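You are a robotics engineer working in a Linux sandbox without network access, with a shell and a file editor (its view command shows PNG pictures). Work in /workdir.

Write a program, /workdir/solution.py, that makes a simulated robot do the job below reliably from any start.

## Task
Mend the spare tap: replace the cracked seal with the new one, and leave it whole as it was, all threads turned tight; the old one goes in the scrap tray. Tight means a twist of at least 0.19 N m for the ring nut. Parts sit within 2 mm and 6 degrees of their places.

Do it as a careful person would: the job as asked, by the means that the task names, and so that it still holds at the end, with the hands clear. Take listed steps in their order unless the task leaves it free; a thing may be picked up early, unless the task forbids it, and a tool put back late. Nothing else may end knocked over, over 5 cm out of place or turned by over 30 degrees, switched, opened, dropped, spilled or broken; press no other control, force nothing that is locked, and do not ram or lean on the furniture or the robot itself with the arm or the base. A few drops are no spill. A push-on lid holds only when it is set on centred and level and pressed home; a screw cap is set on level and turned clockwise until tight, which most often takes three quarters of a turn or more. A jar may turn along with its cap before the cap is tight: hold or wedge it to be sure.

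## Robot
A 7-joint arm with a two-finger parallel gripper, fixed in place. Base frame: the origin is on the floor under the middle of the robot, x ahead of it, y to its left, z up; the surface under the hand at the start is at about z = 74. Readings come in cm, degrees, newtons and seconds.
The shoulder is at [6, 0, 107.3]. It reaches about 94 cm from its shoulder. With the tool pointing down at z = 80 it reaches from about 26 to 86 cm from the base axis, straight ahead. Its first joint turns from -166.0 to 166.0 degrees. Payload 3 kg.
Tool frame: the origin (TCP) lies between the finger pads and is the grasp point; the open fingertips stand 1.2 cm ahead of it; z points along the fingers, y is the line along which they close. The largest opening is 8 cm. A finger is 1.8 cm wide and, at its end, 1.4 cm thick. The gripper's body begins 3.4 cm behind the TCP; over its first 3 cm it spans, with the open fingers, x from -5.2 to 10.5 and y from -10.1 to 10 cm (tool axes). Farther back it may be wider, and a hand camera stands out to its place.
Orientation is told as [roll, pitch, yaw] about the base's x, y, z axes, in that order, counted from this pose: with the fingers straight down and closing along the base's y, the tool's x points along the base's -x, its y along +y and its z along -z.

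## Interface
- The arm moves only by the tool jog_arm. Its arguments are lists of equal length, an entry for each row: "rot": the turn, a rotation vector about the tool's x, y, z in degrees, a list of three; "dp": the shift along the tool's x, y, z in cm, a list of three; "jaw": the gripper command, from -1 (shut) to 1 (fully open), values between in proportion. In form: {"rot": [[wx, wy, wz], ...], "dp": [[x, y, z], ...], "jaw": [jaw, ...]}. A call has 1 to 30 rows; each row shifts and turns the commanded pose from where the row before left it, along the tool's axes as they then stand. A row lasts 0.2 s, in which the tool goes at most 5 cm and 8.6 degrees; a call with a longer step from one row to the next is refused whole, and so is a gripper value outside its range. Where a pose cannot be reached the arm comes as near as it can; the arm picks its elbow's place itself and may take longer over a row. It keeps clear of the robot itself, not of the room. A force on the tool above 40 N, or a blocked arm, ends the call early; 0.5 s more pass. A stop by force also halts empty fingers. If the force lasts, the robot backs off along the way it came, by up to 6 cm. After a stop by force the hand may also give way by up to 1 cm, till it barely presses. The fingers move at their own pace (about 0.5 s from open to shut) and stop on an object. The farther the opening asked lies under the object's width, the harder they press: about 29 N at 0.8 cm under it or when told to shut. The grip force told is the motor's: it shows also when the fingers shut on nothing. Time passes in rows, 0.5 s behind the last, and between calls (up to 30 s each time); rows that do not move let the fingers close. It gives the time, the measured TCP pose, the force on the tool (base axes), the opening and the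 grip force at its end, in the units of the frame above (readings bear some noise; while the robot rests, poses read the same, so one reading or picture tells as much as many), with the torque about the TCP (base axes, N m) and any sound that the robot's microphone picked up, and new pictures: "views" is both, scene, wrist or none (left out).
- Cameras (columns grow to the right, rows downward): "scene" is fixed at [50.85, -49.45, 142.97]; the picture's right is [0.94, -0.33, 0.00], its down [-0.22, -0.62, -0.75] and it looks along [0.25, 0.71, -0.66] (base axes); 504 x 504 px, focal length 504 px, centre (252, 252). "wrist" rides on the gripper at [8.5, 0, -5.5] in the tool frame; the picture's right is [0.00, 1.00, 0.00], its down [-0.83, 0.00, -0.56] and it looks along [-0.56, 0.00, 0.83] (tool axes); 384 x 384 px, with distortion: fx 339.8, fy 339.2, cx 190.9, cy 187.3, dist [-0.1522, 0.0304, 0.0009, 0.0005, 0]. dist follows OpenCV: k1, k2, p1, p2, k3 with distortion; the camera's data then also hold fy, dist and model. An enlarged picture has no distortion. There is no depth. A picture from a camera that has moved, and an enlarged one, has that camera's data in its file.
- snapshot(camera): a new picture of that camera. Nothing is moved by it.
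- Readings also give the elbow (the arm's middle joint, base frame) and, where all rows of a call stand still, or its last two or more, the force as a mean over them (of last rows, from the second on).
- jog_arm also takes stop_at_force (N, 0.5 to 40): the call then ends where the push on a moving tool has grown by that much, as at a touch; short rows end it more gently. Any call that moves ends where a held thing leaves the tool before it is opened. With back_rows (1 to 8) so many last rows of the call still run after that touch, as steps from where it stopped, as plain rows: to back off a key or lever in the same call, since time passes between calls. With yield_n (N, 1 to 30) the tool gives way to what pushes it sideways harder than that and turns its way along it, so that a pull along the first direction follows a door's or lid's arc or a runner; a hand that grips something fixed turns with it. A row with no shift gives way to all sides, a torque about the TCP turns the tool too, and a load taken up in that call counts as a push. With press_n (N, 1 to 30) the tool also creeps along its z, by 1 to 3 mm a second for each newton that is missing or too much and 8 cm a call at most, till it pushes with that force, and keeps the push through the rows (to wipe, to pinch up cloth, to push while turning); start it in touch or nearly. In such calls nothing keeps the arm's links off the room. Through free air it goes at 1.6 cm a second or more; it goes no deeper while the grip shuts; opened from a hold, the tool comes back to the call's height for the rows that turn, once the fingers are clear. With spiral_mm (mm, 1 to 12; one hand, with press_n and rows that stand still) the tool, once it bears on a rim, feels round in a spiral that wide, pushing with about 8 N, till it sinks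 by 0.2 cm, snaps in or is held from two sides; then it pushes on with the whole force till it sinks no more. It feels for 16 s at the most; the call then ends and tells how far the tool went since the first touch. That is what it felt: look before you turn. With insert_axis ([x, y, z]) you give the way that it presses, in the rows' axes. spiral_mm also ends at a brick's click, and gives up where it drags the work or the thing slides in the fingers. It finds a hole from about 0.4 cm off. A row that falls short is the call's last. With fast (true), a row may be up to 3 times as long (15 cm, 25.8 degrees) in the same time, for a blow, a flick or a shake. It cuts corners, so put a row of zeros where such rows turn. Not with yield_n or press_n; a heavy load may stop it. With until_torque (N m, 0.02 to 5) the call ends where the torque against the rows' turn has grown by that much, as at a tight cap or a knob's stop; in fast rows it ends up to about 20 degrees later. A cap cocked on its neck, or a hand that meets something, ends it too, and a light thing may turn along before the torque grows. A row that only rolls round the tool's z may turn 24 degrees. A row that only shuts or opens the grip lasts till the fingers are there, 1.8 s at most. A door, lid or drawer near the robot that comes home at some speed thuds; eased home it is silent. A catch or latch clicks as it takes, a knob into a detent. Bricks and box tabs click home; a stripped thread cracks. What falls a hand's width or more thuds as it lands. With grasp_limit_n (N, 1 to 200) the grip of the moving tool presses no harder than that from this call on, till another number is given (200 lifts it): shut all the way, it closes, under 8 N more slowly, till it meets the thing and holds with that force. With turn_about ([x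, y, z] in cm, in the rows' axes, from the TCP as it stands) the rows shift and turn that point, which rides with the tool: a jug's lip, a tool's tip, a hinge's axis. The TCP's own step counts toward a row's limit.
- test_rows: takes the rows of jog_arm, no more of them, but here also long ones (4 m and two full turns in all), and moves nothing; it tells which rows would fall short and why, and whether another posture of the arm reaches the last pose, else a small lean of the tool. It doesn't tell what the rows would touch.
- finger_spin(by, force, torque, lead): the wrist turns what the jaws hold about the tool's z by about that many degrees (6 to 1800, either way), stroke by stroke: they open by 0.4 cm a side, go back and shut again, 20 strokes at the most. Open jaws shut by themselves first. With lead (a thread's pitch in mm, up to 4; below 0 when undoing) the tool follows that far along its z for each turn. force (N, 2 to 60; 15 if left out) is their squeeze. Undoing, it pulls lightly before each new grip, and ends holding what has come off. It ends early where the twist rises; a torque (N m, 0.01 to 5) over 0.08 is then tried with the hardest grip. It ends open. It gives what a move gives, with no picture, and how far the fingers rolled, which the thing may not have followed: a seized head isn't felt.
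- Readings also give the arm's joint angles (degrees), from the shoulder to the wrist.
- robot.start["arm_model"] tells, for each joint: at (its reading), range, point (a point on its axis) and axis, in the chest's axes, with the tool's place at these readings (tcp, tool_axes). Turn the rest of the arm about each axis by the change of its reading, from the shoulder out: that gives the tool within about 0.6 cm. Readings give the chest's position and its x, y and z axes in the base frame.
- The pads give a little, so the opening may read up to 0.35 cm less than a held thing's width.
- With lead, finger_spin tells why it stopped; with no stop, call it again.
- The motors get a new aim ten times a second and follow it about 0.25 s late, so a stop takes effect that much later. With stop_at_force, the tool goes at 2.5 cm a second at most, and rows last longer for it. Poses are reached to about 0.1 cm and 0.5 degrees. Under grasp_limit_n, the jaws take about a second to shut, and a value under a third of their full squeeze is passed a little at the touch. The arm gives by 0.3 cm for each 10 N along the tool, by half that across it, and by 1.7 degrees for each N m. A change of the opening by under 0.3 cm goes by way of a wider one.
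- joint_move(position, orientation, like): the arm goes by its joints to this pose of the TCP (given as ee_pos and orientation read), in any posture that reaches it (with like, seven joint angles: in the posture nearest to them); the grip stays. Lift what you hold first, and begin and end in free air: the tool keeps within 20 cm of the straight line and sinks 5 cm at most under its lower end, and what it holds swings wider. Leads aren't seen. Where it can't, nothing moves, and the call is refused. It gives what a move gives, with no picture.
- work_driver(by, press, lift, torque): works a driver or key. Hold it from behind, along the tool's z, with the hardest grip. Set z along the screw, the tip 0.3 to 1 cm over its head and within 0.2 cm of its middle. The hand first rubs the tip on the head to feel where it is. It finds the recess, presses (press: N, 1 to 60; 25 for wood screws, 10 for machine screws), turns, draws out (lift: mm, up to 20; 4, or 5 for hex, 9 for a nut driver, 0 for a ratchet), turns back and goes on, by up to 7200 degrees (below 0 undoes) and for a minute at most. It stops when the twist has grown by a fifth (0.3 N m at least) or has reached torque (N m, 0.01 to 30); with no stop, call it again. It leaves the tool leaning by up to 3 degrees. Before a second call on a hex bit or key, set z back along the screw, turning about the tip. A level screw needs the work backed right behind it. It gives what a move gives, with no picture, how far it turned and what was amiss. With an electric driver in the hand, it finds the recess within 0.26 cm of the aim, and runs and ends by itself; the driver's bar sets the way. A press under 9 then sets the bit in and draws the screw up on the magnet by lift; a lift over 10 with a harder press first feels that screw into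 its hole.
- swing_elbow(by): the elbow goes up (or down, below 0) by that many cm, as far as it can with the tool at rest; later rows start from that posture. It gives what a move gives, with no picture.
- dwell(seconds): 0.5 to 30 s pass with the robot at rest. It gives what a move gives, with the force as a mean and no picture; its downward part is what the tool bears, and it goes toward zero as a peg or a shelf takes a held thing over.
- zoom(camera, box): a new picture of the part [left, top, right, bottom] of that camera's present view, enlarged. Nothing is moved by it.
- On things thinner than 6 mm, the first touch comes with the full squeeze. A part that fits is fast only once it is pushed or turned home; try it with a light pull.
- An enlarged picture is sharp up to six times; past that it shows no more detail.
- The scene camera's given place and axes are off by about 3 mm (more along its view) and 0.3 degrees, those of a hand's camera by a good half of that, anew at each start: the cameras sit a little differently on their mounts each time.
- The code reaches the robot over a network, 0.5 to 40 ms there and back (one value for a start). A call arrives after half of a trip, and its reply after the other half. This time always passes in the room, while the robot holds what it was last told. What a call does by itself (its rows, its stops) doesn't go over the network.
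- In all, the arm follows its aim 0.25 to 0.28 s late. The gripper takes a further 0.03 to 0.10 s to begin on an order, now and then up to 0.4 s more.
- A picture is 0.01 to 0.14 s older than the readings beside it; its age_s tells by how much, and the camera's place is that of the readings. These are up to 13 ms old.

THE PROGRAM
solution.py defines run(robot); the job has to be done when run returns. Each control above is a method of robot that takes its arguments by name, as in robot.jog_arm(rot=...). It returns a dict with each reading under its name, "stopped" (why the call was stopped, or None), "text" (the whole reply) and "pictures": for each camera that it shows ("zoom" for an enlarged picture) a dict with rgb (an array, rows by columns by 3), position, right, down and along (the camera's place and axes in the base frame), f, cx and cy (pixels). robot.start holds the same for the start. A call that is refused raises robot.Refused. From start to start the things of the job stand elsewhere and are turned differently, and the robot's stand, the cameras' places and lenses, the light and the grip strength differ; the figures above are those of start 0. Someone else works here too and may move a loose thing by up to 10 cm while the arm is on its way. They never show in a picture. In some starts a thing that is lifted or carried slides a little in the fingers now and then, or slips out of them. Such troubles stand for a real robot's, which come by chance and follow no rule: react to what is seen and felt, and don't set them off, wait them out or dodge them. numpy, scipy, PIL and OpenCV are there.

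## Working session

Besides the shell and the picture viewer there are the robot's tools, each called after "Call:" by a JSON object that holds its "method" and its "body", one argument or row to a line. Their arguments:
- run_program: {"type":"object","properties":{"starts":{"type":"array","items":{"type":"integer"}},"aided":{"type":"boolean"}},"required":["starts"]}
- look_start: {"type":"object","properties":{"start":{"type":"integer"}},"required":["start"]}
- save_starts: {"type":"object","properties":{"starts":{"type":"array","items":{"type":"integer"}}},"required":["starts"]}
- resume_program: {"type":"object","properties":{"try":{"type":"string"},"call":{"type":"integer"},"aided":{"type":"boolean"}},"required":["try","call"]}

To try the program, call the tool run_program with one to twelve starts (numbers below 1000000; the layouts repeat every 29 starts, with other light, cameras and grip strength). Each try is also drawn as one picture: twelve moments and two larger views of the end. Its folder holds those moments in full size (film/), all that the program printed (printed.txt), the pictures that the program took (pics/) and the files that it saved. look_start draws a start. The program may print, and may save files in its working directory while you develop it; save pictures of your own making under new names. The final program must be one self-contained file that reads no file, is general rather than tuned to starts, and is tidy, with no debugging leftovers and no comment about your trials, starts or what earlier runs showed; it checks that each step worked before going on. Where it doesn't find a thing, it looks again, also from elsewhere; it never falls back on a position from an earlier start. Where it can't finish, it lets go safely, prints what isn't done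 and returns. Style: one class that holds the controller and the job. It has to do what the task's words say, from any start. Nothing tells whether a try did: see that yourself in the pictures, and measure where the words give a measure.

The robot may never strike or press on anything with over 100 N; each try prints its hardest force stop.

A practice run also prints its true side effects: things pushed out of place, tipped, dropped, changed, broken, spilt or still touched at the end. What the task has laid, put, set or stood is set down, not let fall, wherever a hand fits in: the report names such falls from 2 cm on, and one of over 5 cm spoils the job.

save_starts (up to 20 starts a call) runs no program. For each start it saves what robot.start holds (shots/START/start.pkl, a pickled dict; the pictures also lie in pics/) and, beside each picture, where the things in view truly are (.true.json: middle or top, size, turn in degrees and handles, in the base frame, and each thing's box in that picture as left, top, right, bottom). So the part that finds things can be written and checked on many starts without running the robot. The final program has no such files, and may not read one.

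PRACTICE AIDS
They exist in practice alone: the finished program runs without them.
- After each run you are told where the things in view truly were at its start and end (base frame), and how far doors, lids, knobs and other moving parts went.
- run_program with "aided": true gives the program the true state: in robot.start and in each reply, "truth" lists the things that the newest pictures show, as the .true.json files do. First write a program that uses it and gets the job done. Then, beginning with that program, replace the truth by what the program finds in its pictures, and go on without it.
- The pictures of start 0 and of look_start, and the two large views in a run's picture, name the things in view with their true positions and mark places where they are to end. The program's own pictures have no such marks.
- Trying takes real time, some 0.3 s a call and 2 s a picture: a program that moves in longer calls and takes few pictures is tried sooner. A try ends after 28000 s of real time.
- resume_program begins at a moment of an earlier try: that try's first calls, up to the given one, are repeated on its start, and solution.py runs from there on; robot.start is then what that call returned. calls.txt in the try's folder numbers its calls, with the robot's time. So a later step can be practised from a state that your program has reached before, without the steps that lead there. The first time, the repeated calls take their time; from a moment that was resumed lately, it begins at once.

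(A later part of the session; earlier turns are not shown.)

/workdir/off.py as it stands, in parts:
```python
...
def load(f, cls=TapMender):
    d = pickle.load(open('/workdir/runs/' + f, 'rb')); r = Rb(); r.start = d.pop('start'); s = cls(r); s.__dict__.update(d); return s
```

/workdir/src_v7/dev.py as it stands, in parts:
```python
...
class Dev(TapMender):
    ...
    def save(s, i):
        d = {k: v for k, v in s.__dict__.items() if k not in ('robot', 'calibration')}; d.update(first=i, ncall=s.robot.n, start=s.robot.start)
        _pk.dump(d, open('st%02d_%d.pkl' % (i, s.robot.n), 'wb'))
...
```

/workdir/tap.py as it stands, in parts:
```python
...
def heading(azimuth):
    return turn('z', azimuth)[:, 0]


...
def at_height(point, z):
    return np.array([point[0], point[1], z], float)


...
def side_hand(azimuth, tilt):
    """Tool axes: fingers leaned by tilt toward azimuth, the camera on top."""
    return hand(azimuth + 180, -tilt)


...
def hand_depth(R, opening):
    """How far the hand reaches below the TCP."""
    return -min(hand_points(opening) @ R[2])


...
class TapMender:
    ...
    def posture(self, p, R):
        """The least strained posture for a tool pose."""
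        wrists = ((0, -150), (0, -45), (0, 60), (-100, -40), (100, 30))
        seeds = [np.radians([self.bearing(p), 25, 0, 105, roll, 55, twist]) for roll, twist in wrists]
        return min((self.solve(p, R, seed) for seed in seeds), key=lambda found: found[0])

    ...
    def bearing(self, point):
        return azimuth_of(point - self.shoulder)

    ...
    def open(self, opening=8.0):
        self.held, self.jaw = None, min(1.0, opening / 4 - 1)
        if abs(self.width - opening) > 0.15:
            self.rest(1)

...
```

View /workdir/runs/062_start3004/film.png

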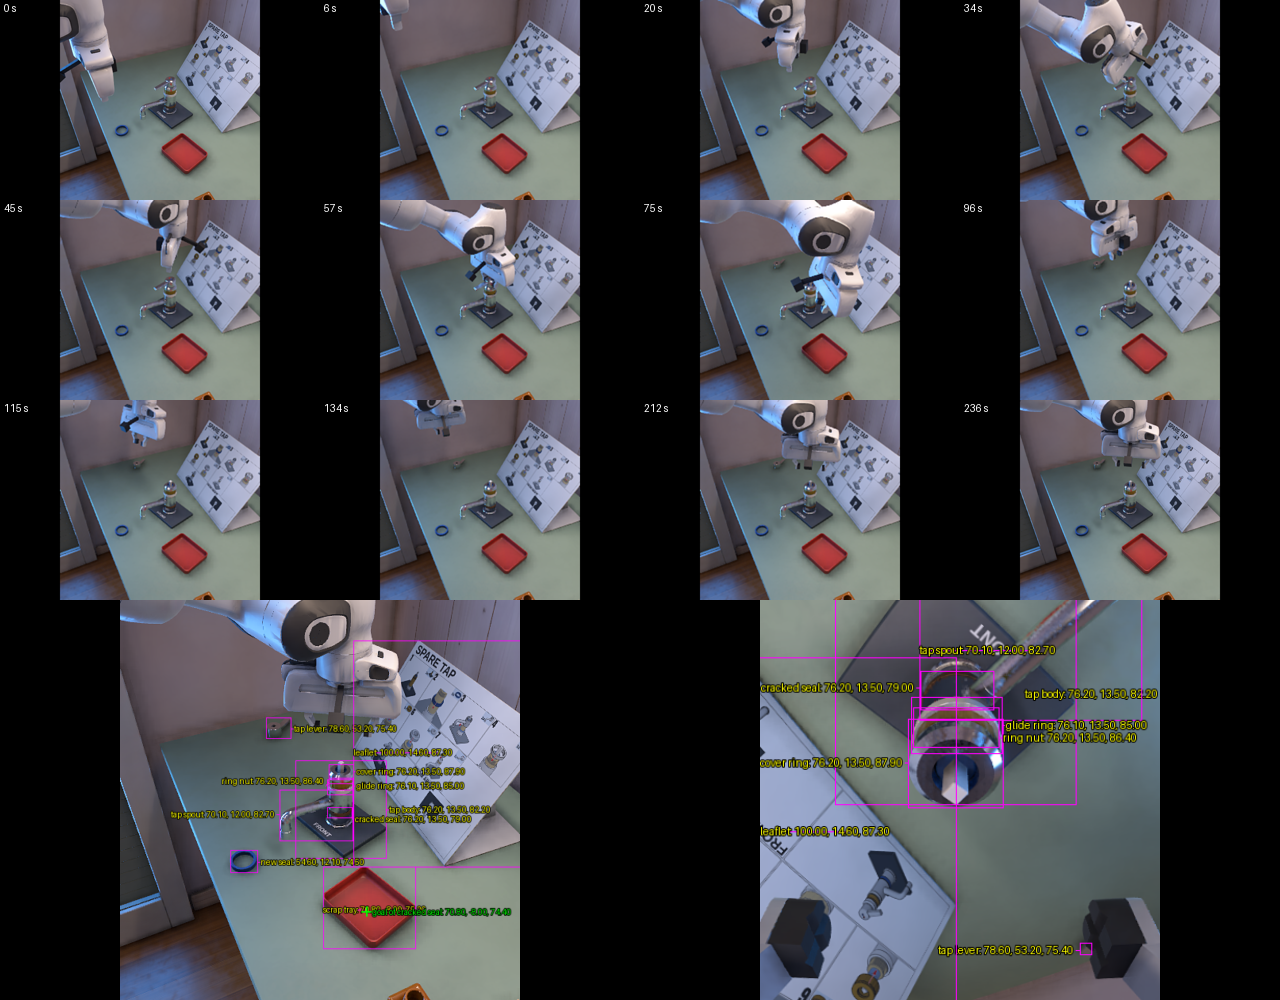

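```bash
cd /workdir && awk '$1>=235' runs/062_start3000/calls.txt | awk '{printf "%s:%s:%s ", $1,$2,substr($4,1,3)}'; echo; echo; awk '$1>=225' runs/062_start3002/calls.txt | awk '{printf "%s:%s:%s ", $1,$2,substr($4,1,3)}'; echo; ls runs/063_start3000/*.pkl | grep st; ls runs/063_start3002/ | grep ^st | tr '\n' ' '; grep -n "left the fingers" runs/063_start3000/log.txt | head -3
```

```text
235:371.8:zoo 236:371.9:zoo 237:374.2:jog 238:375.0:jog 239:379.4:joi 240:381.9:jog 241:381.9:zoo 242:382.8:jog 243:383.6:jog 244:387.2:jog 245:387.9:jog 246:388.7:jog 247:389.4:jog 248:390.2:jog 249:391.1:jog 250:393.2:jog 251:394.2:jog 252:395.3:jog 253:396.1:jog 254:400.0:joi 255:401.2:jog 256:401.2:sna 257:401.3:zoo 258:402.1:jog 259:404.3:joi 260:405.5:jog 261:405.5:sna 262:407.0:joi 263:408.2:jog 264:408.2:zoo 265:411.1:joi 266:412.3:jog 267:412.3:zoo 268:422.7:jog 269:424.5:joi 270:425.7:jog 271:427.0:jog 272:427.8:jog 273:431.4:jog 274:432.1:jog 275:433.6:jog 276:437.6:jog 277:441.6:jog 278:443.8:jog 279:447.1:jog 280:448.4:jog 281:449.3:jog 282:451.3:jog 283:453.1:jog 284:454.6:joi 285:455.8:jog 286:455.8:sna 287:457.6:joi 288:458.7:jog 289:458.8:zoo 290:461.6:joi 291:462.8:jog 292:462.8:zoo 293:467.5:jog 294:473.5:joi 295:475.2:jog 296:476.0:jog 297:479.6:jog 298:480.3:jog 299:483.1:jog 300:484.1:jog 301:488.0:jog 302:490.8:jog 303:491.7:jog 304:494.1:jog 305:496.8:jog 306:497.8:jog 307:500.1:jog 308:502.9:jog 309:503.8:jog 310:507.8:jog 311:510.5:jog 312:511.5:jog 313:513.2:jog 314:515.6:jog 315:517.5:jog 316:521.0:joi 317:522.9:jog 318:523.0:zoo 319:523.9:jog 320:527.5:jog 321:528.2:jog 322:529.2:jog 323:531.7:jog 324:537.5:jog 325:541.8:jog 326:543.7:jog 327:543.8:sna 328:546.8:jog 329:548.9:jog 330:549.9:jog 331:551.8:jog 332:551.8:zoo 333:552.9:jog 334:554.3:jog 335:555.0:jog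 336:556.0:jog 337:557.0:jog 338:558.0:jog 339:561.9:joi 340:563.6:jog 341:563.6:sna 342:563.7:zoo 343:564.9:jog 344:565.7:jog 345:569.0:joi 346:571.0:jog 347:571.0:zoo 348:571.9:jog 349:575.6:jog 350:576.6:jog 351:579.1:jog 352:585.0:jog 353:588.5:jog 354:590.4:jog 355:590.5:sna 356:593.7:jog 357:595.8:jog 358:596.7:jog 359:598.7:jog 360:598.7:zoo 361:599.8:jog 362:601.4:jog 363:602.1:jog 364:603.1:jog 365:604.1:jog 366:605.1:jog 367:609.0:joi 368:610.7:jog 369:610.8:sna 370:610.9:zoo 371:612.0:jog 372:612.8:jog 373:616.1:joi 374:618.1:jog 375:618.1:zoo 376:619.0:jog 377:622.8:jog 378:623.5:jog 379:624.3:jog 380:625.7:jog 381:628.3:jog 382:634.5:jog 383:638.0:jog 384:639.9:jog 385:640.0:sna 386:643.1:jog 387:645.2:jog 388:646.1:jog 389:648.1:jog 390:648.1:zoo 391:649.2:jog 392:650.7:jog 393:651.5:jog 394:652.5:jog 395:653.5:jog 396:654.5:jog 397:658.3:joi 398:660.0:jog 399:660.1:sna 400:660.2:zoo 401:661.3:jog 402:662.2:jog 403:666.3:joi 404:668.3:jog 405:668.3:zoo 406:669.2:jog 407:673.0:jog 408:673.8:jog 409:674.7:jog 410:677.3:jog 411:682.9:jog 412:686.2:jog 413:688.2:jog 414:688.2:sna 415:691.2:jog 416:693.5:jog 417:694.5:jog 418:696.5:jog 419:696.5:zoo 420:697.6:jog 421:699.1:jog 

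225:344.3:jog 226:345.6:jog 227:346.9:jog 228:349.6:jog 229:350.6:jog 230:351.7:jog 231:353.0:jog 232:354.3:jog 233:357.1:jog 234:358.2:jog 235:359.1:jog 236:361.0:jog 237:362.3:jog 238:365.3:joi 239:366.4:jog 240:366.4:sna 241:366.5:zoo 242:366.6:zoo 243:368.9:jog 244:369.6:jog 245:373.7:joi 246:375.6:jog 247:375.6:zoo 248:376.5:jog 249:380.0:jog 250:380.7:jog 251:381.4:jog 252:382.5:jog 253:384.5:jog 254:385.4:jog 255:386.5:jog 256:387.2:jog 257:391.4:joi 258:392.5:jog 259:392.5:sna 260:392.6:zoo 261:393.4:jog 262:395.9:joi 263:397.0:jog 264:397.0:sna 265:399.4:joi 266:400.6:jog 267:400.6:zoo 268:403.1:joi 269:404.2:jog 270:404.2:zoo 271:413.3:jog 272:416.8:joi 273:417.9:jog 274:419.2:jog 275:422.9:jog 276:423.6:jog 277:424.4:jog 278:425.1:jog 279:426.9:jog 280:429.8:jog 281:430.7:jog 282:432.6:jog 283:433.3:jog 284:437.4:joi 285:438.5:jog 286:438.5:sna 287:438.6:zoo 288:439.4:jog 289:441.8:joi 290:442.9:jog 291:442.9:sna 292:445.2:joi 293:446.4:jog 294:446.4:zoo 295:448.9:joi 296:450.0:jog 297:450.0:zoo 298:459.2:jog 299:461.3:joi 300:462.6:jog 301:464.0:jog 302:464.7:jog 303:468.4:jog 304:469.1:jog 305:469.8:jog 306:470.5:jog 307:471.2:jog 308:473.0:jog 309:475.9:jog 310:476.9:jog 311:478.8:jog 312:479.5:jog 313:481.1:joi 314:482.2:jog 315:482.2:sna 316:482.3:zoo 317:483.2:jog 318:485.7:joi 319:486.8:jog 320:486.8:sna 321:489.1:joi 322:490.2:jog 323:490.2:zoo 324:492.8:joi 325:493.9:jog 326:493.9:zoo 327:505.0:jog 328:511.9:joi 329:513.2:jog 330:514.6:jog 331:518.1:jog 332:518.8:jog 333:520.6:jog 334:524.0:jog 335:524.9:jog 336:526.9:jog 337:527.6:jog 338:531.8:joi 339:532.9:jog 340:532.9:sna 341:532.9:zoo 342:533.7:jog 343:536.1:joi 344:537.2:jog 345:537.2:sna 346:539.6:joi 347:540.7:jog 348:540.7:zoo 349:543.3:joi 350:544.4:jog 351:544.4:zoo 352:556.3:jog 353:559.2:joi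 354:560.5:jog 355:561.8:jog 356:562.5:jog 357:566.2:jog 358:566.9:jog 359:568.7:jog 360:571.5:jog 361:572.4:jog 362:574.4:jog 
runs/063_start3000/st00_0.pkl
runs/063_start3000/st01_34.pkl
runs/063_start3000/st02_34.pkl
runs/063_start3000/st03_56.pkl
runs/063_start3000/st04_130.pkl
runs/063_start3000/st04_147.pkl
runs/063_start3000/st04_80.pkl
runs/063_start3000/st05_183.pkl
runs/063_start3000/st06_209.pkl
runs/063_start3000/st07_236.pkl
runs/063_start3000/st08_284.pkl
runs/063_start3000/st09_312.pkl
runs/063_start3000/st10_377.pkl
runs/063_start3000/st11_411.pkl
runs/063_start3000/st12_449.pkl
runs/063_start3000/st12_454.pkl
runs/063_start3000/st13_454.pkl
runs/063_start3000/v001.pkl
runs/063_start3000/v002.pkl
runs/063_start3000/v003.pkl
runs/063_start3000/v004.pkl
runs/063_start3000/v005.pkl
runs/063_start3000/v006.pkl
runs/063_start3000/v007.pkl
runs/063_start3000/v008.pkl
runs/063_start3000/v009.pkl
runs/063_start3000/v010.pkl
runs/063_start3000/v011.pkl
runs/063_start3000/v012.pkl
runs/063_start3000/v013.pkl
runs/063_start3000/v014.pkl
runs/063_start3000/v015.pkl
runs/063_start3000/v016.pkl
runs/063_start3000/v017.pkl
runs/063_start3000/v018.pkl
runs/063_start3000/v019.pkl
runs/063_start3000/v020.pkl
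runs/063_start3000/v021.pkl
runs/063_start3000/v022.pkl
runs/063_start3000/v023.pkl
runs/063_start3000/v024.pkl
runs/063_start3000/v025.pkl
runs/063_start3000/v026.pkl
runs/063_start3000/v027.pkl
runs/063_start3000/v028.pkl
runs/063_start3000/v029.pkl
runs/063_start3000/v030.pkl
runs/063_start3000/v031.pkl
runs/063_start3000/v032.pkl
runs/063_start3000/v033.pkl
runs/063_start3000/v034.pkl
runs/063_start3000/v035.pkl
runs/063_start3000/v036.pkl
runs/063_start3000/v037.pkl
runs/063_start3000/v038.pkl
runs/063_start3000/v039.pkl
runs/063_start3000/v040.pkl
runs/063_start3000/v041.pkl
runs/063_start3000/v042.pkl
runs/063_start3000/v043.pkl
runs/063_start3000/v044.pkl
runs/063_start3000/v045.pkl
runs/063_start3000/v046.pkl
runs/063_start3000/v047.pkl
runs/063_start3000/v048.pkl
runs/063_start3000/v049.pkl
runs/063_start3000/v050.pkl
runs/063_start3000/v051.pkl
runs/063_start3000/v052.pkl
runs/063_start3000/v053.pkl
runs/063_start3000/v054.pkl
runs/063_start3000/v055.pkl
runs/063_start3000/v056.pkl
runs/063_start3000/v057.pkl
runs/063_start3000/v058.pkl
runs/063_start3000/v059.pkl
runs/063_start3000/v060.pkl
runs/063_start3000/v061.pkl
runs/063_start3000/v062.pkl
runs/063_start3000/v063.pkl
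runs/063_start3000/v064.pkl
runs/063_start3000/v065.pkl
runs/063_start3000/v066.pkl
runs/063_start3000/v067.pkl
runs/063_start3000/v068.pkl
runs/063_start3000/v069.pkl
runs/063_start3000/v070.pkl
runs/063_start3000/v071.pkl
runs/063_start3000/v072.pkl
st00_0.pkl st01_34.pkl st02_34.pkl st03_57.pkl st04_81.pkl st05_132.pkl st06_157.pkl st07_185.pkl st08_243.pkl st09_283.pkl st09_295.pkl st10_375.pkl st11_407.pkl st11_423.pkl st12_531.pkl st12_536.pkl st13_536.pkl 51: 202.5   !! take_off RuntimeError('the nut left the fingers')
```

View /workdir/runs/062_start3002/film.png

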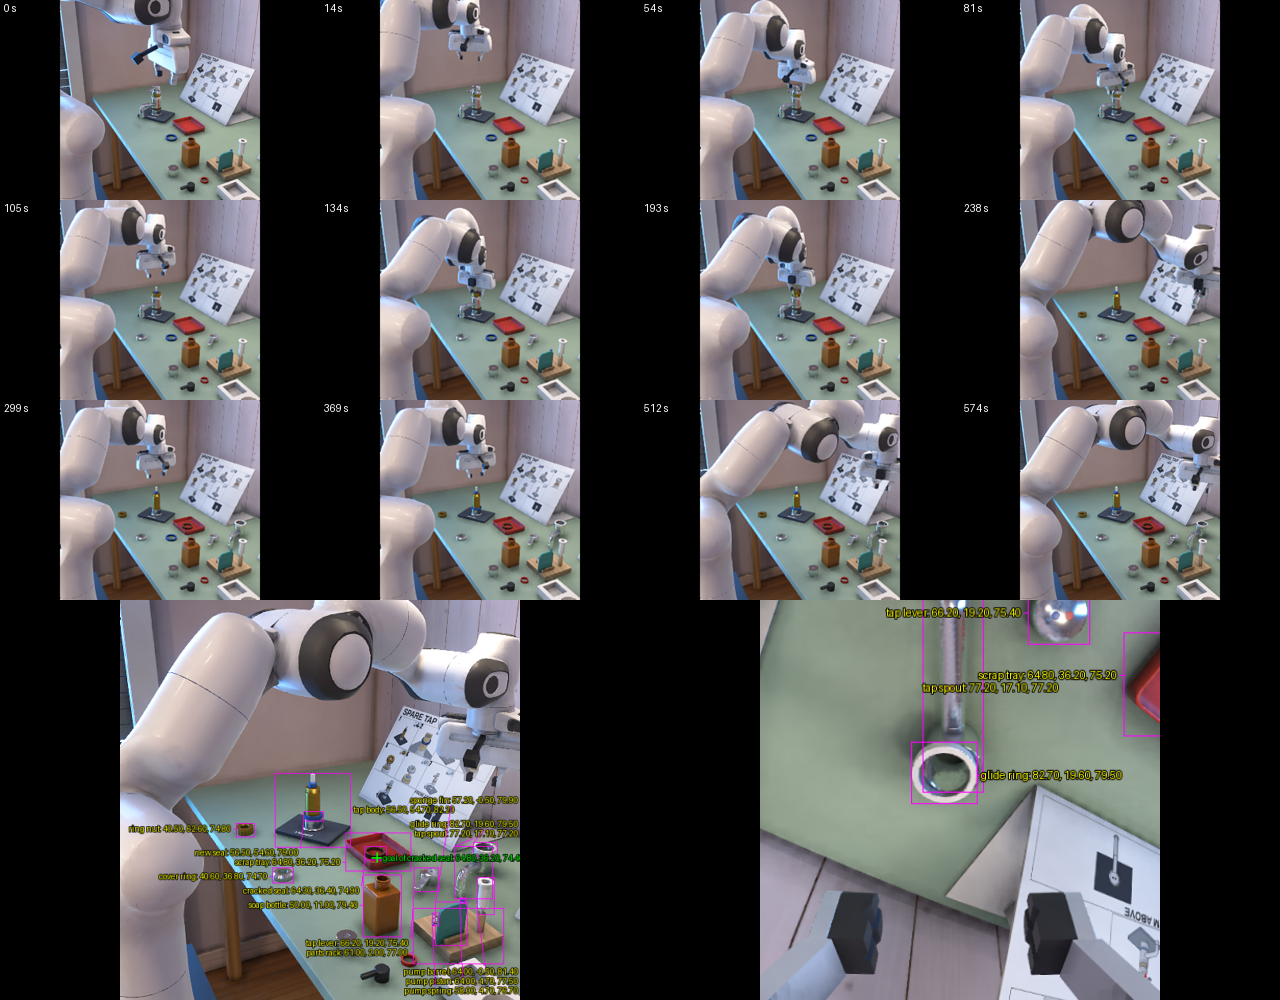

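```bash
cd /workdir && awk '$1>=185 && $1<=300' runs/063_start3000/log.txt | grep -v ' fit o' | sed -E 's/  +/ /g' | cut -c1-200
```

```text
 188.0 turn_nut -240 z 86.41 tcp [71.32 12.45 88.31] F [1.0, -1.2, 0.0] T 0.02 q3 23 
 195.8 turn_nut -240 z 86.51 tcp [71.36 12.47 88.39] F [0.3, -0.9, -0.6] T -0.03 q3 24 
 197.7 give_way False [71.36 12.47 88.36] F [-0.14, 0.08, -0.58] 
 199.8 nut_is_free True 
 202.5 STOP [71.37 12.54 93.25] [0.4, -0.3, 0.0] [0.01, -0.03, 0.0] 0.98 stopped in row 9: the held thing left the tool; the commanded pose is 
 202.5 !! take_off RuntimeError('the nut left the fingers')
 204.4 clear_hand 
 209.8 inspect_tap [71.34 12.43 74. ] az 172.7 TRUE [71.4, 12.5, 82.2] yaw -97.0 tilt 0 [74.0, 90.4] 
 211.1 inspect_tap [71.36 12.45 74. ] az 172.7 TRUE [71.4, 12.5, 82.2] yaw -97.0 tilt 0 [74.0, 90.4] 
 211.1 seen_on_tap nut True [71.37 12.48 86.39] az 172.7 dz 0.88 TRUE [71.4, 12.5, 87.3] yaw 144.0 tilt 0 [86.4, 88.1] 
 216.8 grasp nut err [-0. -0.01 -0.02] F [-0.8, 0.0, 1.6] [-0.01 -0. 1.83] pitch -0.1 w 4.66 q [10, 33, 1, 100, 0, 47, -45] clear 9.4 
 222.6 STOP [71.3 12.45 88.24] [-0.2, 0.3, -0.5] [-0.02, -0.03, -0.1] 4.64 stopped in row 11: the force on the tool passed its limit at 40 N (the
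 222.6 turn_nut -240 z 86.47 tcp [71.3 12.45 88.24] F [-0.2, 0.3, -0.5] T -0.1 q3 18 
 222.6 !! take_off RuntimeError('the hand was stopped while undoing the nut (stopped in row 11: the force on the tool passed its limit at 4
 224.9 clear_hand 
 229.5 inspect_tap [71.16 12.53 74. ] az -166.8 TRUE [71.2, 12.6, 82.2] yaw -77.0 tilt 0 [74.0, 90.4] [4.7s]
 235.1 inspect_tap [71.16 12.52 74. ] az -166.8 TRUE [71.2, 12.6, 82.2] yaw -77.0 tilt 0 [74.0, 90.4] 
 235.1 seen_on_tap nut True [71.17 12.54 86.4 ] az -166.8 dz 0.90 TRUE [71.2, 12.6, 87.3] yaw 166.0 tilt 0 [86.4, 88.1] 
 241.6 grasp nut err [-0.01 -0.01 -0.07] F [0.1, 0.4, -0.5] [-0.01 -0. 1.78] pitch 0.0 w 4.66 q [9, 33, 2, 101, -1, 47, -44] clear 9.4 
 247.5 turn_nut -240 z 86.50 tcp [71.16 12.53 88.27] F [-1.5, -1.5, 0.0] T -0.35 q3 22 
 249.9 give_way False [71.16 12.53 88.27] F [0.35, -0.43, 0.01] 
 251.4 STOP [71.19 12.56 88.26] [-0.9, 0.0, 0.5] [0.02, 0.04, 0.01] 4.65 stopped in row 5: the force on the tool changed by as much as was aske
 252.2 nut_is_free False 
 259.0 turn_nut -240 z 86.60 tcp [71.15 12.54 88.38] F [-0.6, -0.5, 0.6] T 0.03 q3 22 
 261.4 give_way False [71.14 12.5 88.38] F [-0.34, -0.17, -0.02] 
 263.6 nut_is_free True 
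 265.9 parking_place ('[51.16 36.52 74. ] az 156.5', 'clear 4.2') 
 272.6 measure_hold nut {} [-0.01 -0.02 1.98] pitch 0.3 w 4.58 -> [51.06 36.57 79.86] TRUE [51.2, 36.6, 80.7] yaw 55.0 tilt 0 [79.8, 81.5] 
 277.6 STOP [51.13 36.47 76.02] [0.1, 0.7, -0.7] [-0.07, -0.02, -0.02] 4.58 stopped in row 7: the force on the tool changed by as much as was aske
 280.5 release nut [51.13 36.49 74.04] 
 280.5 confirm nut True [51.15 36.46 74. ] az 156.5 TRUE [51.2, 36.5, 74.8] yaw 55.0 tilt 0 [74.0, 75.7] 
 280.5 take_off nut ===== 
 285.7 inspect_tap [71.1 12.49 74. ] az -139.9 TRUE [71.2, 12.6, 82.2] yaw -50.0 tilt 0 [74.0, 90.4] [4.2s]
 285.7 seen_on_tap spout True [71.02 12.45 79.57] az -140.6 dz 0.07 TRUE [66.4, 8.7, 82.6] yaw -50.0 tilt 2 [79.1, 86.1] [4.2s]
```

```bash
cd /workdir && sed -n '/^PARTS/,$p' src/d_parts.py | head -150
```

```text
PARTS = {
    'lever': dict(seat=14.8, entry=16.1, grasp=(0, 0, 1.6), width=3.95, squeeze=25, held=LEVER,
                  edges=np.concatenate([circle(1.93, 2.34), circle(1.97, 0, 1)]), face=(1.4, 2.6), colour=GREY,
                  boxes=[(-2, 2, 2, 2.8), (0, 7.6, 0.8, 2.5)]),
    'cover': dict(seat=13.2, entry=14.0, grasp=(0, 0, 1.4), width=4.65, squeeze=20,
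                  edges=np.concatenate([circle(1.895, 1.4), circle(1.15, 1.4), circle(2.35, 0.885, 1), circle(2.35, 0, 1)]),
                  face=(1.5, 1.4), colour=GREY, boxes=[(-2.4, 2.4, 2.4, 1.4)]),
    'nut': dict(seat=11.5, entry=12.8, grasp=(0, 0, 1.85), width=4.65, squeeze=25,
                edges=np.concatenate([circle(2.305, 1.68), circle(1.225, 1.69), circle(2.32, 0.01, 1)]),
                face=(1.8, 1.7), colour=((-0.4, 0.17), (4, 1)), boxes=[(-2.4, 2.4, 2.4, 1.7)]),
    'spout': dict(seat=5.5, entry=12.8, grasp=(5, 0, 3.8), width=1.87, squeeze=200,
                  edges=shifted(RING, 5 * UP), held=np.concatenate([shifted(RING, 5 * UP), circle(2.02, 0.05, 0, 60)]),
                  face=(2.3, 6), colour=GREY, boxes=[(-2.6, 2.6, 2.6, 6), (0, 15, 1.2, 6.6)]),
    'glide ring': dict(grasp=(0, 0, 1.4), width=5.05, squeeze=12,
                       edges=RING, face=(2.3, 1), colour=GREY, boxes=[(-2.6, 2.6, 2.6, 1)]),
    'old seal': dict(seat=4.5, entry=12.8, grasp=(-0.21, 0, 1.68), width=5.05, squeeze=12,
                     edges=RING, face=(2.3, 1), colour=((0.1, -0.4), (1.6, 0.05)), boxes=[(-2.6, 2.6, 2.6, 1)]),
    'new seal': dict(seat=4.5, entry=12.8, grasp=(-0.21, 0, 1.68), width=5.05, squeeze=10,
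                     edges=RING, face=(2.3, 1), colour=((-4, -0.4), (-0.55, 0.06)), boxes=[(-2.6, 2.6, 2.6, 1)]),
}
BOXES = dict({name: part['boxes'] for name, part in PARTS.items()},
             body=[(-6, 6, 8, PLATE_TOP), (-2.6, 2.6, 2.6, STEM_TOP)], tray=[(-6.6, 6.6, 5.6, 2.5)])

# Views of the lever's dots that tie the camera to the tool: the hand's turn from the arm's
# bearing, its lean outward and sideways, and the dots' place in the tool frame.
CALIBRATION_VIEWS = [(0, 10, 0, (-5, 0, 15)), (-50, 0, 0, (-7, 0, 6.5)), (-15, 25, 0, (5.5, 0, 8)),
                     (25, 5, 20, (1, 5, 7.5)), (65, 5, -20, (1, -5, 7.5)), (105, 25, 0, (-3, 0, 7)),
                     (150, 0, 0, (5.5, 0, 7)), (130, 0, 0, (0, 0, 5.5))]


def find_dots(view, top, reach):
    """The places of the lever's red and blue dot, lying level within reach of top; or None."""
    reds, blues = [], []
    for pose in search_outline([view], DOT, (top, LEVEL), LEVEL, (reach, reach, 0, 0, 0, 0), (0.06,) * 6, 14):
        r, g, b = np.median(tint(view, pose[0] + 0.6 * DOT[:, 0]), axis=1)
        for spots, strength in ((reds, r - (g + b) / 2), (blues, b - (r + g) / 2)):
            if strength > 0.15:
                (centre, _), share = fit_outline([view], DOT, pose, LEVEL, (0.05, 0.05, 0, 0, 0, 0))
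                if share > 0.6:
                    spots.append((share + min(strength, 0.6), centre))
    pairs = [(a + b, red, blue) for a, red in reds for b, blue in blues if abs(np.linalg.norm(red - blue) - DOT_GAP) < 0.15]
    return np.array(max(pairs, key=lambda pair: pair[0])[1:]) if pairs else None


def right_colour(name, view, points):
    """The share of the points at which the picture has the colour of a part's top."""
    r, g, b = tint(view, points)
    low, high = PARTS[name]['colour']
    colours = np.c_[r - b, g - (r + b) / 2]
    return np.mean(np.all((colours > low) & (colours < high), axis=1))


def size_of(name):
    return np.ptp(SHAPES[name][:, 0, 0])


def best_match(name, views, starts, reach, least):
    """The pose of a part, if it is seen, from some guesses at its attitude and the place of its
    middle. reach is how far that may be off, across and up. It is taken to lie askew only if it must be."""
    shape, size = SHAPES[name], size_of(name)
    middle, step = (shape[:, 0].min(axis=0) + shape[:, 0].max(axis=0)) / 2 * (reach[1] == 0), 0.2 + size / 45
    pictures, fits = views + [silhouette(view) for view in views], []
    for place, axes in starts:
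        edges = shifted(shape, -middle)
        pose = place - min(edges[:, 0] @ axes[2]) * UP, axes
        edges = edges[(edges[:, 2] @ axes[2] > 0.05) | ~edges[:, 2].any(axis=1)]
        spin = (size > 6 or abs(axes[2, 2]) < 0.5) * 150 * step / size
        pose = search_outline(pictures if reach[1] else pictures[::len(views)], edges[::3], pose, LEVEL,
                              (reach[0], reach[0], reach[1], 0, 0, spin and 180), (step, step, step, 0, 0, spin))[0]
        fits.append((*polish(pictures, edges, pose, (step, step, reach[1] and step, 0, 0, spin)), edges, spin))
    for _, level, edges, spin in fits[:] if max(fit[0] for fit in fits) < least + 0.08 else ():
        score, pose = polish(pictures, edges, level, (step, step, 0.5, 45 / size, 45 / size, spin))
        if abs(lean_of(pose[1]) - lean_of(level[1])) < 35:
            fits.append((score - 0.05, pose))
    score, (place, axes) = max(fits, key=lambda fit: fit[0])[:2]
    pose = place - axes @ middle, axes
    colour = max(right_colour(name, view, face_of(name, pose)) for view in views)      # one view may be all glare
    if score > least and (size > 6 or abs(axes[2, 2]) < 0.5 or colour > 0.4):
        return pose


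def face_of(name, pose):
    return placed(circle(*PARTS[name]['face'])[:, 0], pose)


def rolling(name, pose, axis, angle):
    """The poses that a part goes through as it is tipped over its lowest edge on a floor at height 0."""
    hull, (origin, axes), poses = SHAPES[name][:, 0], pose, []
    count = int(np.ceil(max(angle, 0) / 8))
    for _ in range(count + 1):
        origin = at_height(origin, -min(hull @ axes[2]))
        poses.append((origin, axes))
        edge, step = min(placed(hull, (origin, axes)), key=lambda point: point[2]), turn_about(axis, angle / max(count, 1))
        origin, axes = edge + step @ (origin - edge), step @ axes
    return poses


def unhidden(edges, view, pose, tap):
    """Those edge samples of a part that the bare core of the tap does not hide."""
    points = edges[:, 0] @ pose[1].T + pose[0]
    rays = view['origin'] - points
    path = points - tap + np.linspace(0.3, 13, 60)[:, None, None] * rays / rays[:, 2:]
    radius = np.select([path[..., 2] < z for z in (12.8, 14, STEM_TOP)], (1.95, 1.08, 0.6))
    return edges[np.all(np.linalg.norm(path[..., :2], axis=-1) >= radius, axis=0)]


def hand_points(opening):
    """Points on the skin of the fingers, gripper body, camera and wrist, in the tool frame."""
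    half = opening / 2
    points = [(x, side * y, z) for x in (-0.9, 0.9) for side in (-1, 1)
              for y, z in ((half, 1.2), (half + 1.4, 1.2), (half + 1.6, -0.6), (half + 2.6, -2.5))]
    points += [(side * x, y, z) for side in (-1, 1) for y in np.linspace(-10, 10, 11) for x, z in ((1.7, -3.3), (3, -9))]
    points += [(x, y, z) for y in (-1.6, 1.6)
               for x, z in ((-2.9, -4.5), (-5.2, -4.5), (-5.2, -8.4), (5, -7.5), (7.5, -6.2), (9.3, -4.9), (11, -7.1))]
    points += [(r * np.cos(a), r * np.sin(a), z) for r, z in ((5, -13), (6, -18), (7, -24))
               for a in np.arange(8) * np.pi / 4]
    return np.array(points, float)


def inside_hand(points):
    """Whether any of some points of the tool frame lie in the gripper's body or in what is mounted on it."""
    x, y, z = np.transpose(points)
    return np.any((z < -3) & (abs(x) < 2.2) | (z < -4.2) & (abs(y) < 2.2) & (x > -5.7))


def hand_depth(R, opening):
    """How far the hand reaches below the TCP."""
    return -min(hand_points(opening) @ R[2])


def corners_of(name, pose, margin=0.0):
    """The corners of each of a thing's boxes."""
    return [placed([(x, y, z) for x in (start - margin, end + margin) for y in (-half - margin, half + margin) for z in (0, top)], pose)
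            for start, end, half, top in BOXES[name]]


def footprint(name):
    """Points that cover a thing's ground plan, in its own frame."""
    return np.array([(x, y, 0.0) for start, end, half, _ in BOXES[name]
                     for x in np.linspace(start, end, 2 + int((end - start) / 2.5)) for y in (-half, 0, half)])


def depth_of(name, axes):
    """How far a round part in that attitude reaches below its origin."""
    return BOXES[name][0][2] * np.sin(np.radians(lean_of(axes)))


def cells(points):
    """Room map indices of points."""
    index = np.clip(np.round((np.asarray(points)[..., :2] - GRID[0]) / CELL).astype(int), 0, len(GRID) - 1)
```

```bash
cd /workdir && grep -n -A6 "^HOLDS\|^TURNING\|^RESTS\|^STROKE" src/d_parts.py | cut -c1-170 | head -40; grep -n -A6 "^def hand(\|^def side_hand" src/*.py; cat off.py; sed -n 141,175p src/dev.py
```

```text
8:STROKE = (-75, 165)                             # the hand's turns from the arm's bearing that bound a stroke
9-NUDGES = [(0, 0), (0.08, 0), (-0.08, 0), (0, 0.08), (0, -0.08), (0.17, 0), (-0.17, 0), (0, 0.17), (0, -0.17)]
10-TIGHT = 0.19                                    # N m
11-STIFFNESS = 67                                  # of the arm across the tool, N / cm
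12-
13-PLATE = rectangle(12, 16, PLATE_TOP - 0.1, 25)
14-STEM = rectangle(0.885, 0.885, STEM_TOP - 0.05, 10)
--
37:RESTS = {'lever': [(0, 0), (180, 0), (90, 9), (-90, 9)], 'spout': [(0, 0), (90, 6), (-90, 6)],
38-         'cover': [(0, 0), (180, 0), (90, 0)], 'nut': [(0, 0), (180, 0), (90, 0)]}
39-
40-# How a part that lies upside down is turned over: the height of the point that is gripped, that point in
41-# the tool frame, and how far the hand leans, first back and then ahead.
42:TURNING = {'lever': (1.2, (0, 0, 0.3), 30, 75), 'cover': (0.45, (0.3, 0, 0.65), 33, 58), 'nut': (0.85, (0.3, 0, 0.65), 33, 58)}
43-
44-# Places by which a part can be pinched however it lies: the middle, the opening, and by how
45-# many degrees the fingers may be turned from square to its handle or pipe.
46:HOLDS = {'lever': [((5, 0, 2), 3.2, 10), ((0, 0, 1.3), 6.3, 50), ((5, 0, 2), 6, 50)],
47-         'spout': [((5.5, 0, 3.4), 3.5, 10), ((9, 0, 4.2), 3.5, 10), ((0, 0, 4.1), 7, 50), ((6.5, 0, 3.6), 6.5, 50)]}
48-
49-GREY = (-0.8, -0.4), (0.5, 0.04)
50-
51-# seat: height of the underside on the tap; entry: where it first fits closely on the way down;
52-# grasp: the TCP in the part's frame; width, squeeze: opening and force of the grip;
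src/b_geom.py:36:def hand(azimuth, tilt=0.0):
src/b_geom.py-37-    """Tool axes: fingers down, leaned by tilt toward azimuth, the camera on the other side."""
src/b_geom.py-38-    return turn('z', azimuth) @ turn('y', -tilt) @ TOOL_DOWN
src/b_geom.py-39-
src/b_geom.py-40-
src/b_geom.py:41:def side_hand(azimuth, tilt):
src/b_geom.py-42-    """Tool axes: fingers leaned by tilt toward azimuth, the camera on top."""
src/b_geom.py-43-    return hand(azimuth + 180, -tilt)
src/b_geom.py-44-
src/b_geom.py-45-
src/b_geom.py-46-def displaced(pose, frame, change):
src/b_geom.py-47-    """A pose (origin, axes) shifted by change[:3] and turned by change[3:] along frame's axes."""
import pickle, numpy as np, tap
from tap import *
np.set_printoptions(precision=2, suppress=True, linewidth=200)
class Rb: 
    Refused = KeyError
def load(f, cls=TapMender):
    d = pickle.load(open('/workdir/runs/' + f, 'rb')); r = Rb(); r.start = d.pop('start'); s = cls(r); s.__dict__.update(d); return s
).items(): _wrap(_n, _a)
def run(robot):
    Dev(robot).work()
```

```bash
cd /workdir && ls runs/063_start3004 | grep ^st | tr '\n' ' '; cat > tmp/r1.py <<'E'
from off import *
import glob
s = load(glob.glob('runs/063_start3004/st02_*')[0][5:])
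b = 35
for tilt in (0,22,44,56,66):
    R = side_hand(b, tilt); z = max(s.table+2, s.table+0.2+hand_depth(R,6))
    out=[]
    for r in np.arange(76,96,1.):
        p = at_height(s.shoulder + r*heading(b), z)
        st=s.posture(p,R)[0]
        if st<np.inf: out.append((r,round(st,2)))
    print(tilt, round(z-s.table,2), out[-3:])
d = heading(-143); mid=np.array([78.6,53.2,74]); o = mid-2.8*d
for x in (0,5,6.5): print(x, np.linalg.norm((o+x*d-s.shoulder)[:2]), s.bearing(o+x*d))
E
PYTHONPATH=.:$PYTHONPATH python3 tmp/r1.py
```

```text
st00_0.pkl st01_34.pkl st02_34.pkl st03_55.pkl st04_76.pkl st05_131.pkl st06_156.pkl st07_183.pkl st08_231.pkl st09_265.pkl st10_332.pkl st11_358.pkl st12_387.pkl st12_392.pkl st13_392.pkl 0 2.0 [(np.float64(78.0), np.float64(0.23)), (np.float64(79.0), np.float64(0.28)), (np.float64(80.0), np.float64(0.56))]
22 2.0 [(np.float64(84.0), np.float64(0.23)), (np.float64(85.0), np.float64(0.3)), (np.float64(86.0), np.float64(0.46))]
44 2.0 [(np.float64(87.0), np.float64(0.29)), (np.float64(88.0), np.float64(0.4)), (np.float64(89.0), np.float64(0.82))]
56 2.0 [(np.float64(86.0), np.float64(0.44)), (np.float64(87.0), np.float64(0.8)), (np.float64(88.0), np.float64(1.35))]
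66 3.12 [(np.float64(85.0), np.float64(2.46)), (np.float64(86.0), np.float64(1.44)), (np.float64(87.0), np.float64(2.38))]
0 92.81714167084051 36.26639062596894
5 87.81757484882525 36.22462282517282
6.5 86.31771458770365 36.21114899447194
```

```bash
cd /workdir && ls runs/062_start3004/pics/*.png | tail -22 | xargs -n1 basename | tr '\n' ' '; python3 - <<'E'
from PIL import Image
import glob
fs=sorted(glob.glob('/workdir/runs/062_start3004/pics/*.png'))[-22:-8]
im=Image.new('RGB',(7*220,2*220))
for i,f in enumerate(fs): im.paste(Image.open(f).resize((220,220)),(i%7*220,i//7*220))
im.save('/workdir/tmp/a.png')
E
```

```text
040_wrist.png 045_wrist.png 046_zoom.png 065_wrist.png 066_zoom.png 070_wrist.png 074_zoom.png 077_zoom.png 081_zoom.png 085_zoom.png 089_wrist.png 093_zoom.png 096_zoom.png 100_wrist.png 103_zoom.png 107_zoom.png 112_wrist.png 113_zoom.png 118_wrist.png 119_zoom.png 124_wrist.png 125_zoom.png 
```

View /workdir/tmp/a.png

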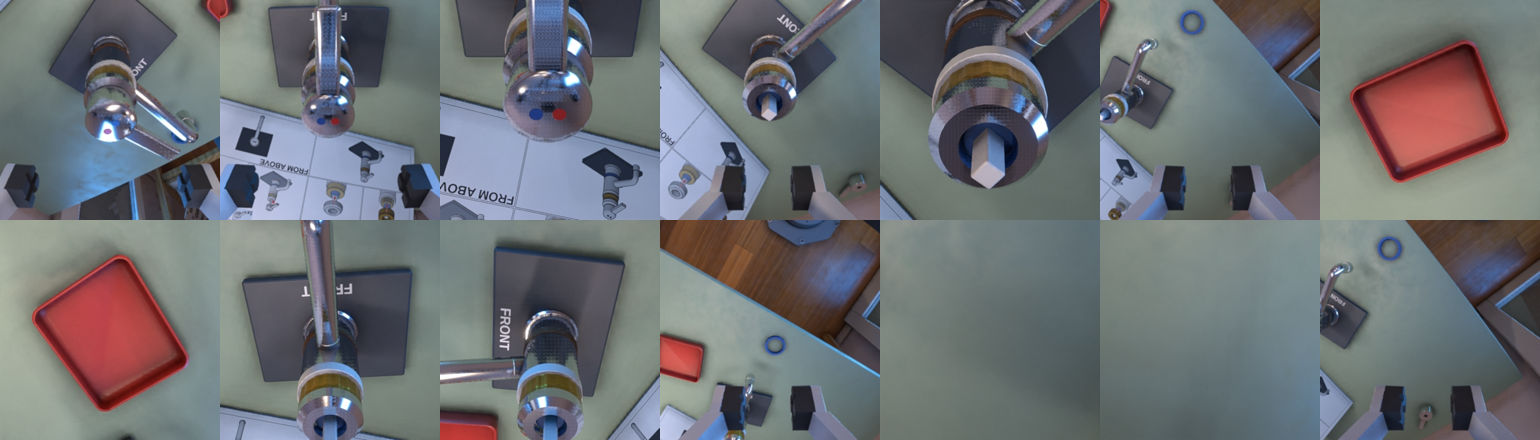

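```bash
cd /workdir && python3 - <<'E'
from PIL import Image
fs=['065_wrist','100_wrist','103_zoom','107_zoom']
im=Image.new('RGB',(4*384,384))
for i,f in enumerate(fs): im.paste(Image.open('/workdir/runs/062_start3004/pics/%s.png'%f).resize((384,384)),(i*384,0))
im.save('/workdir/tmp/b.png')
E
```

```text
(no output)
```

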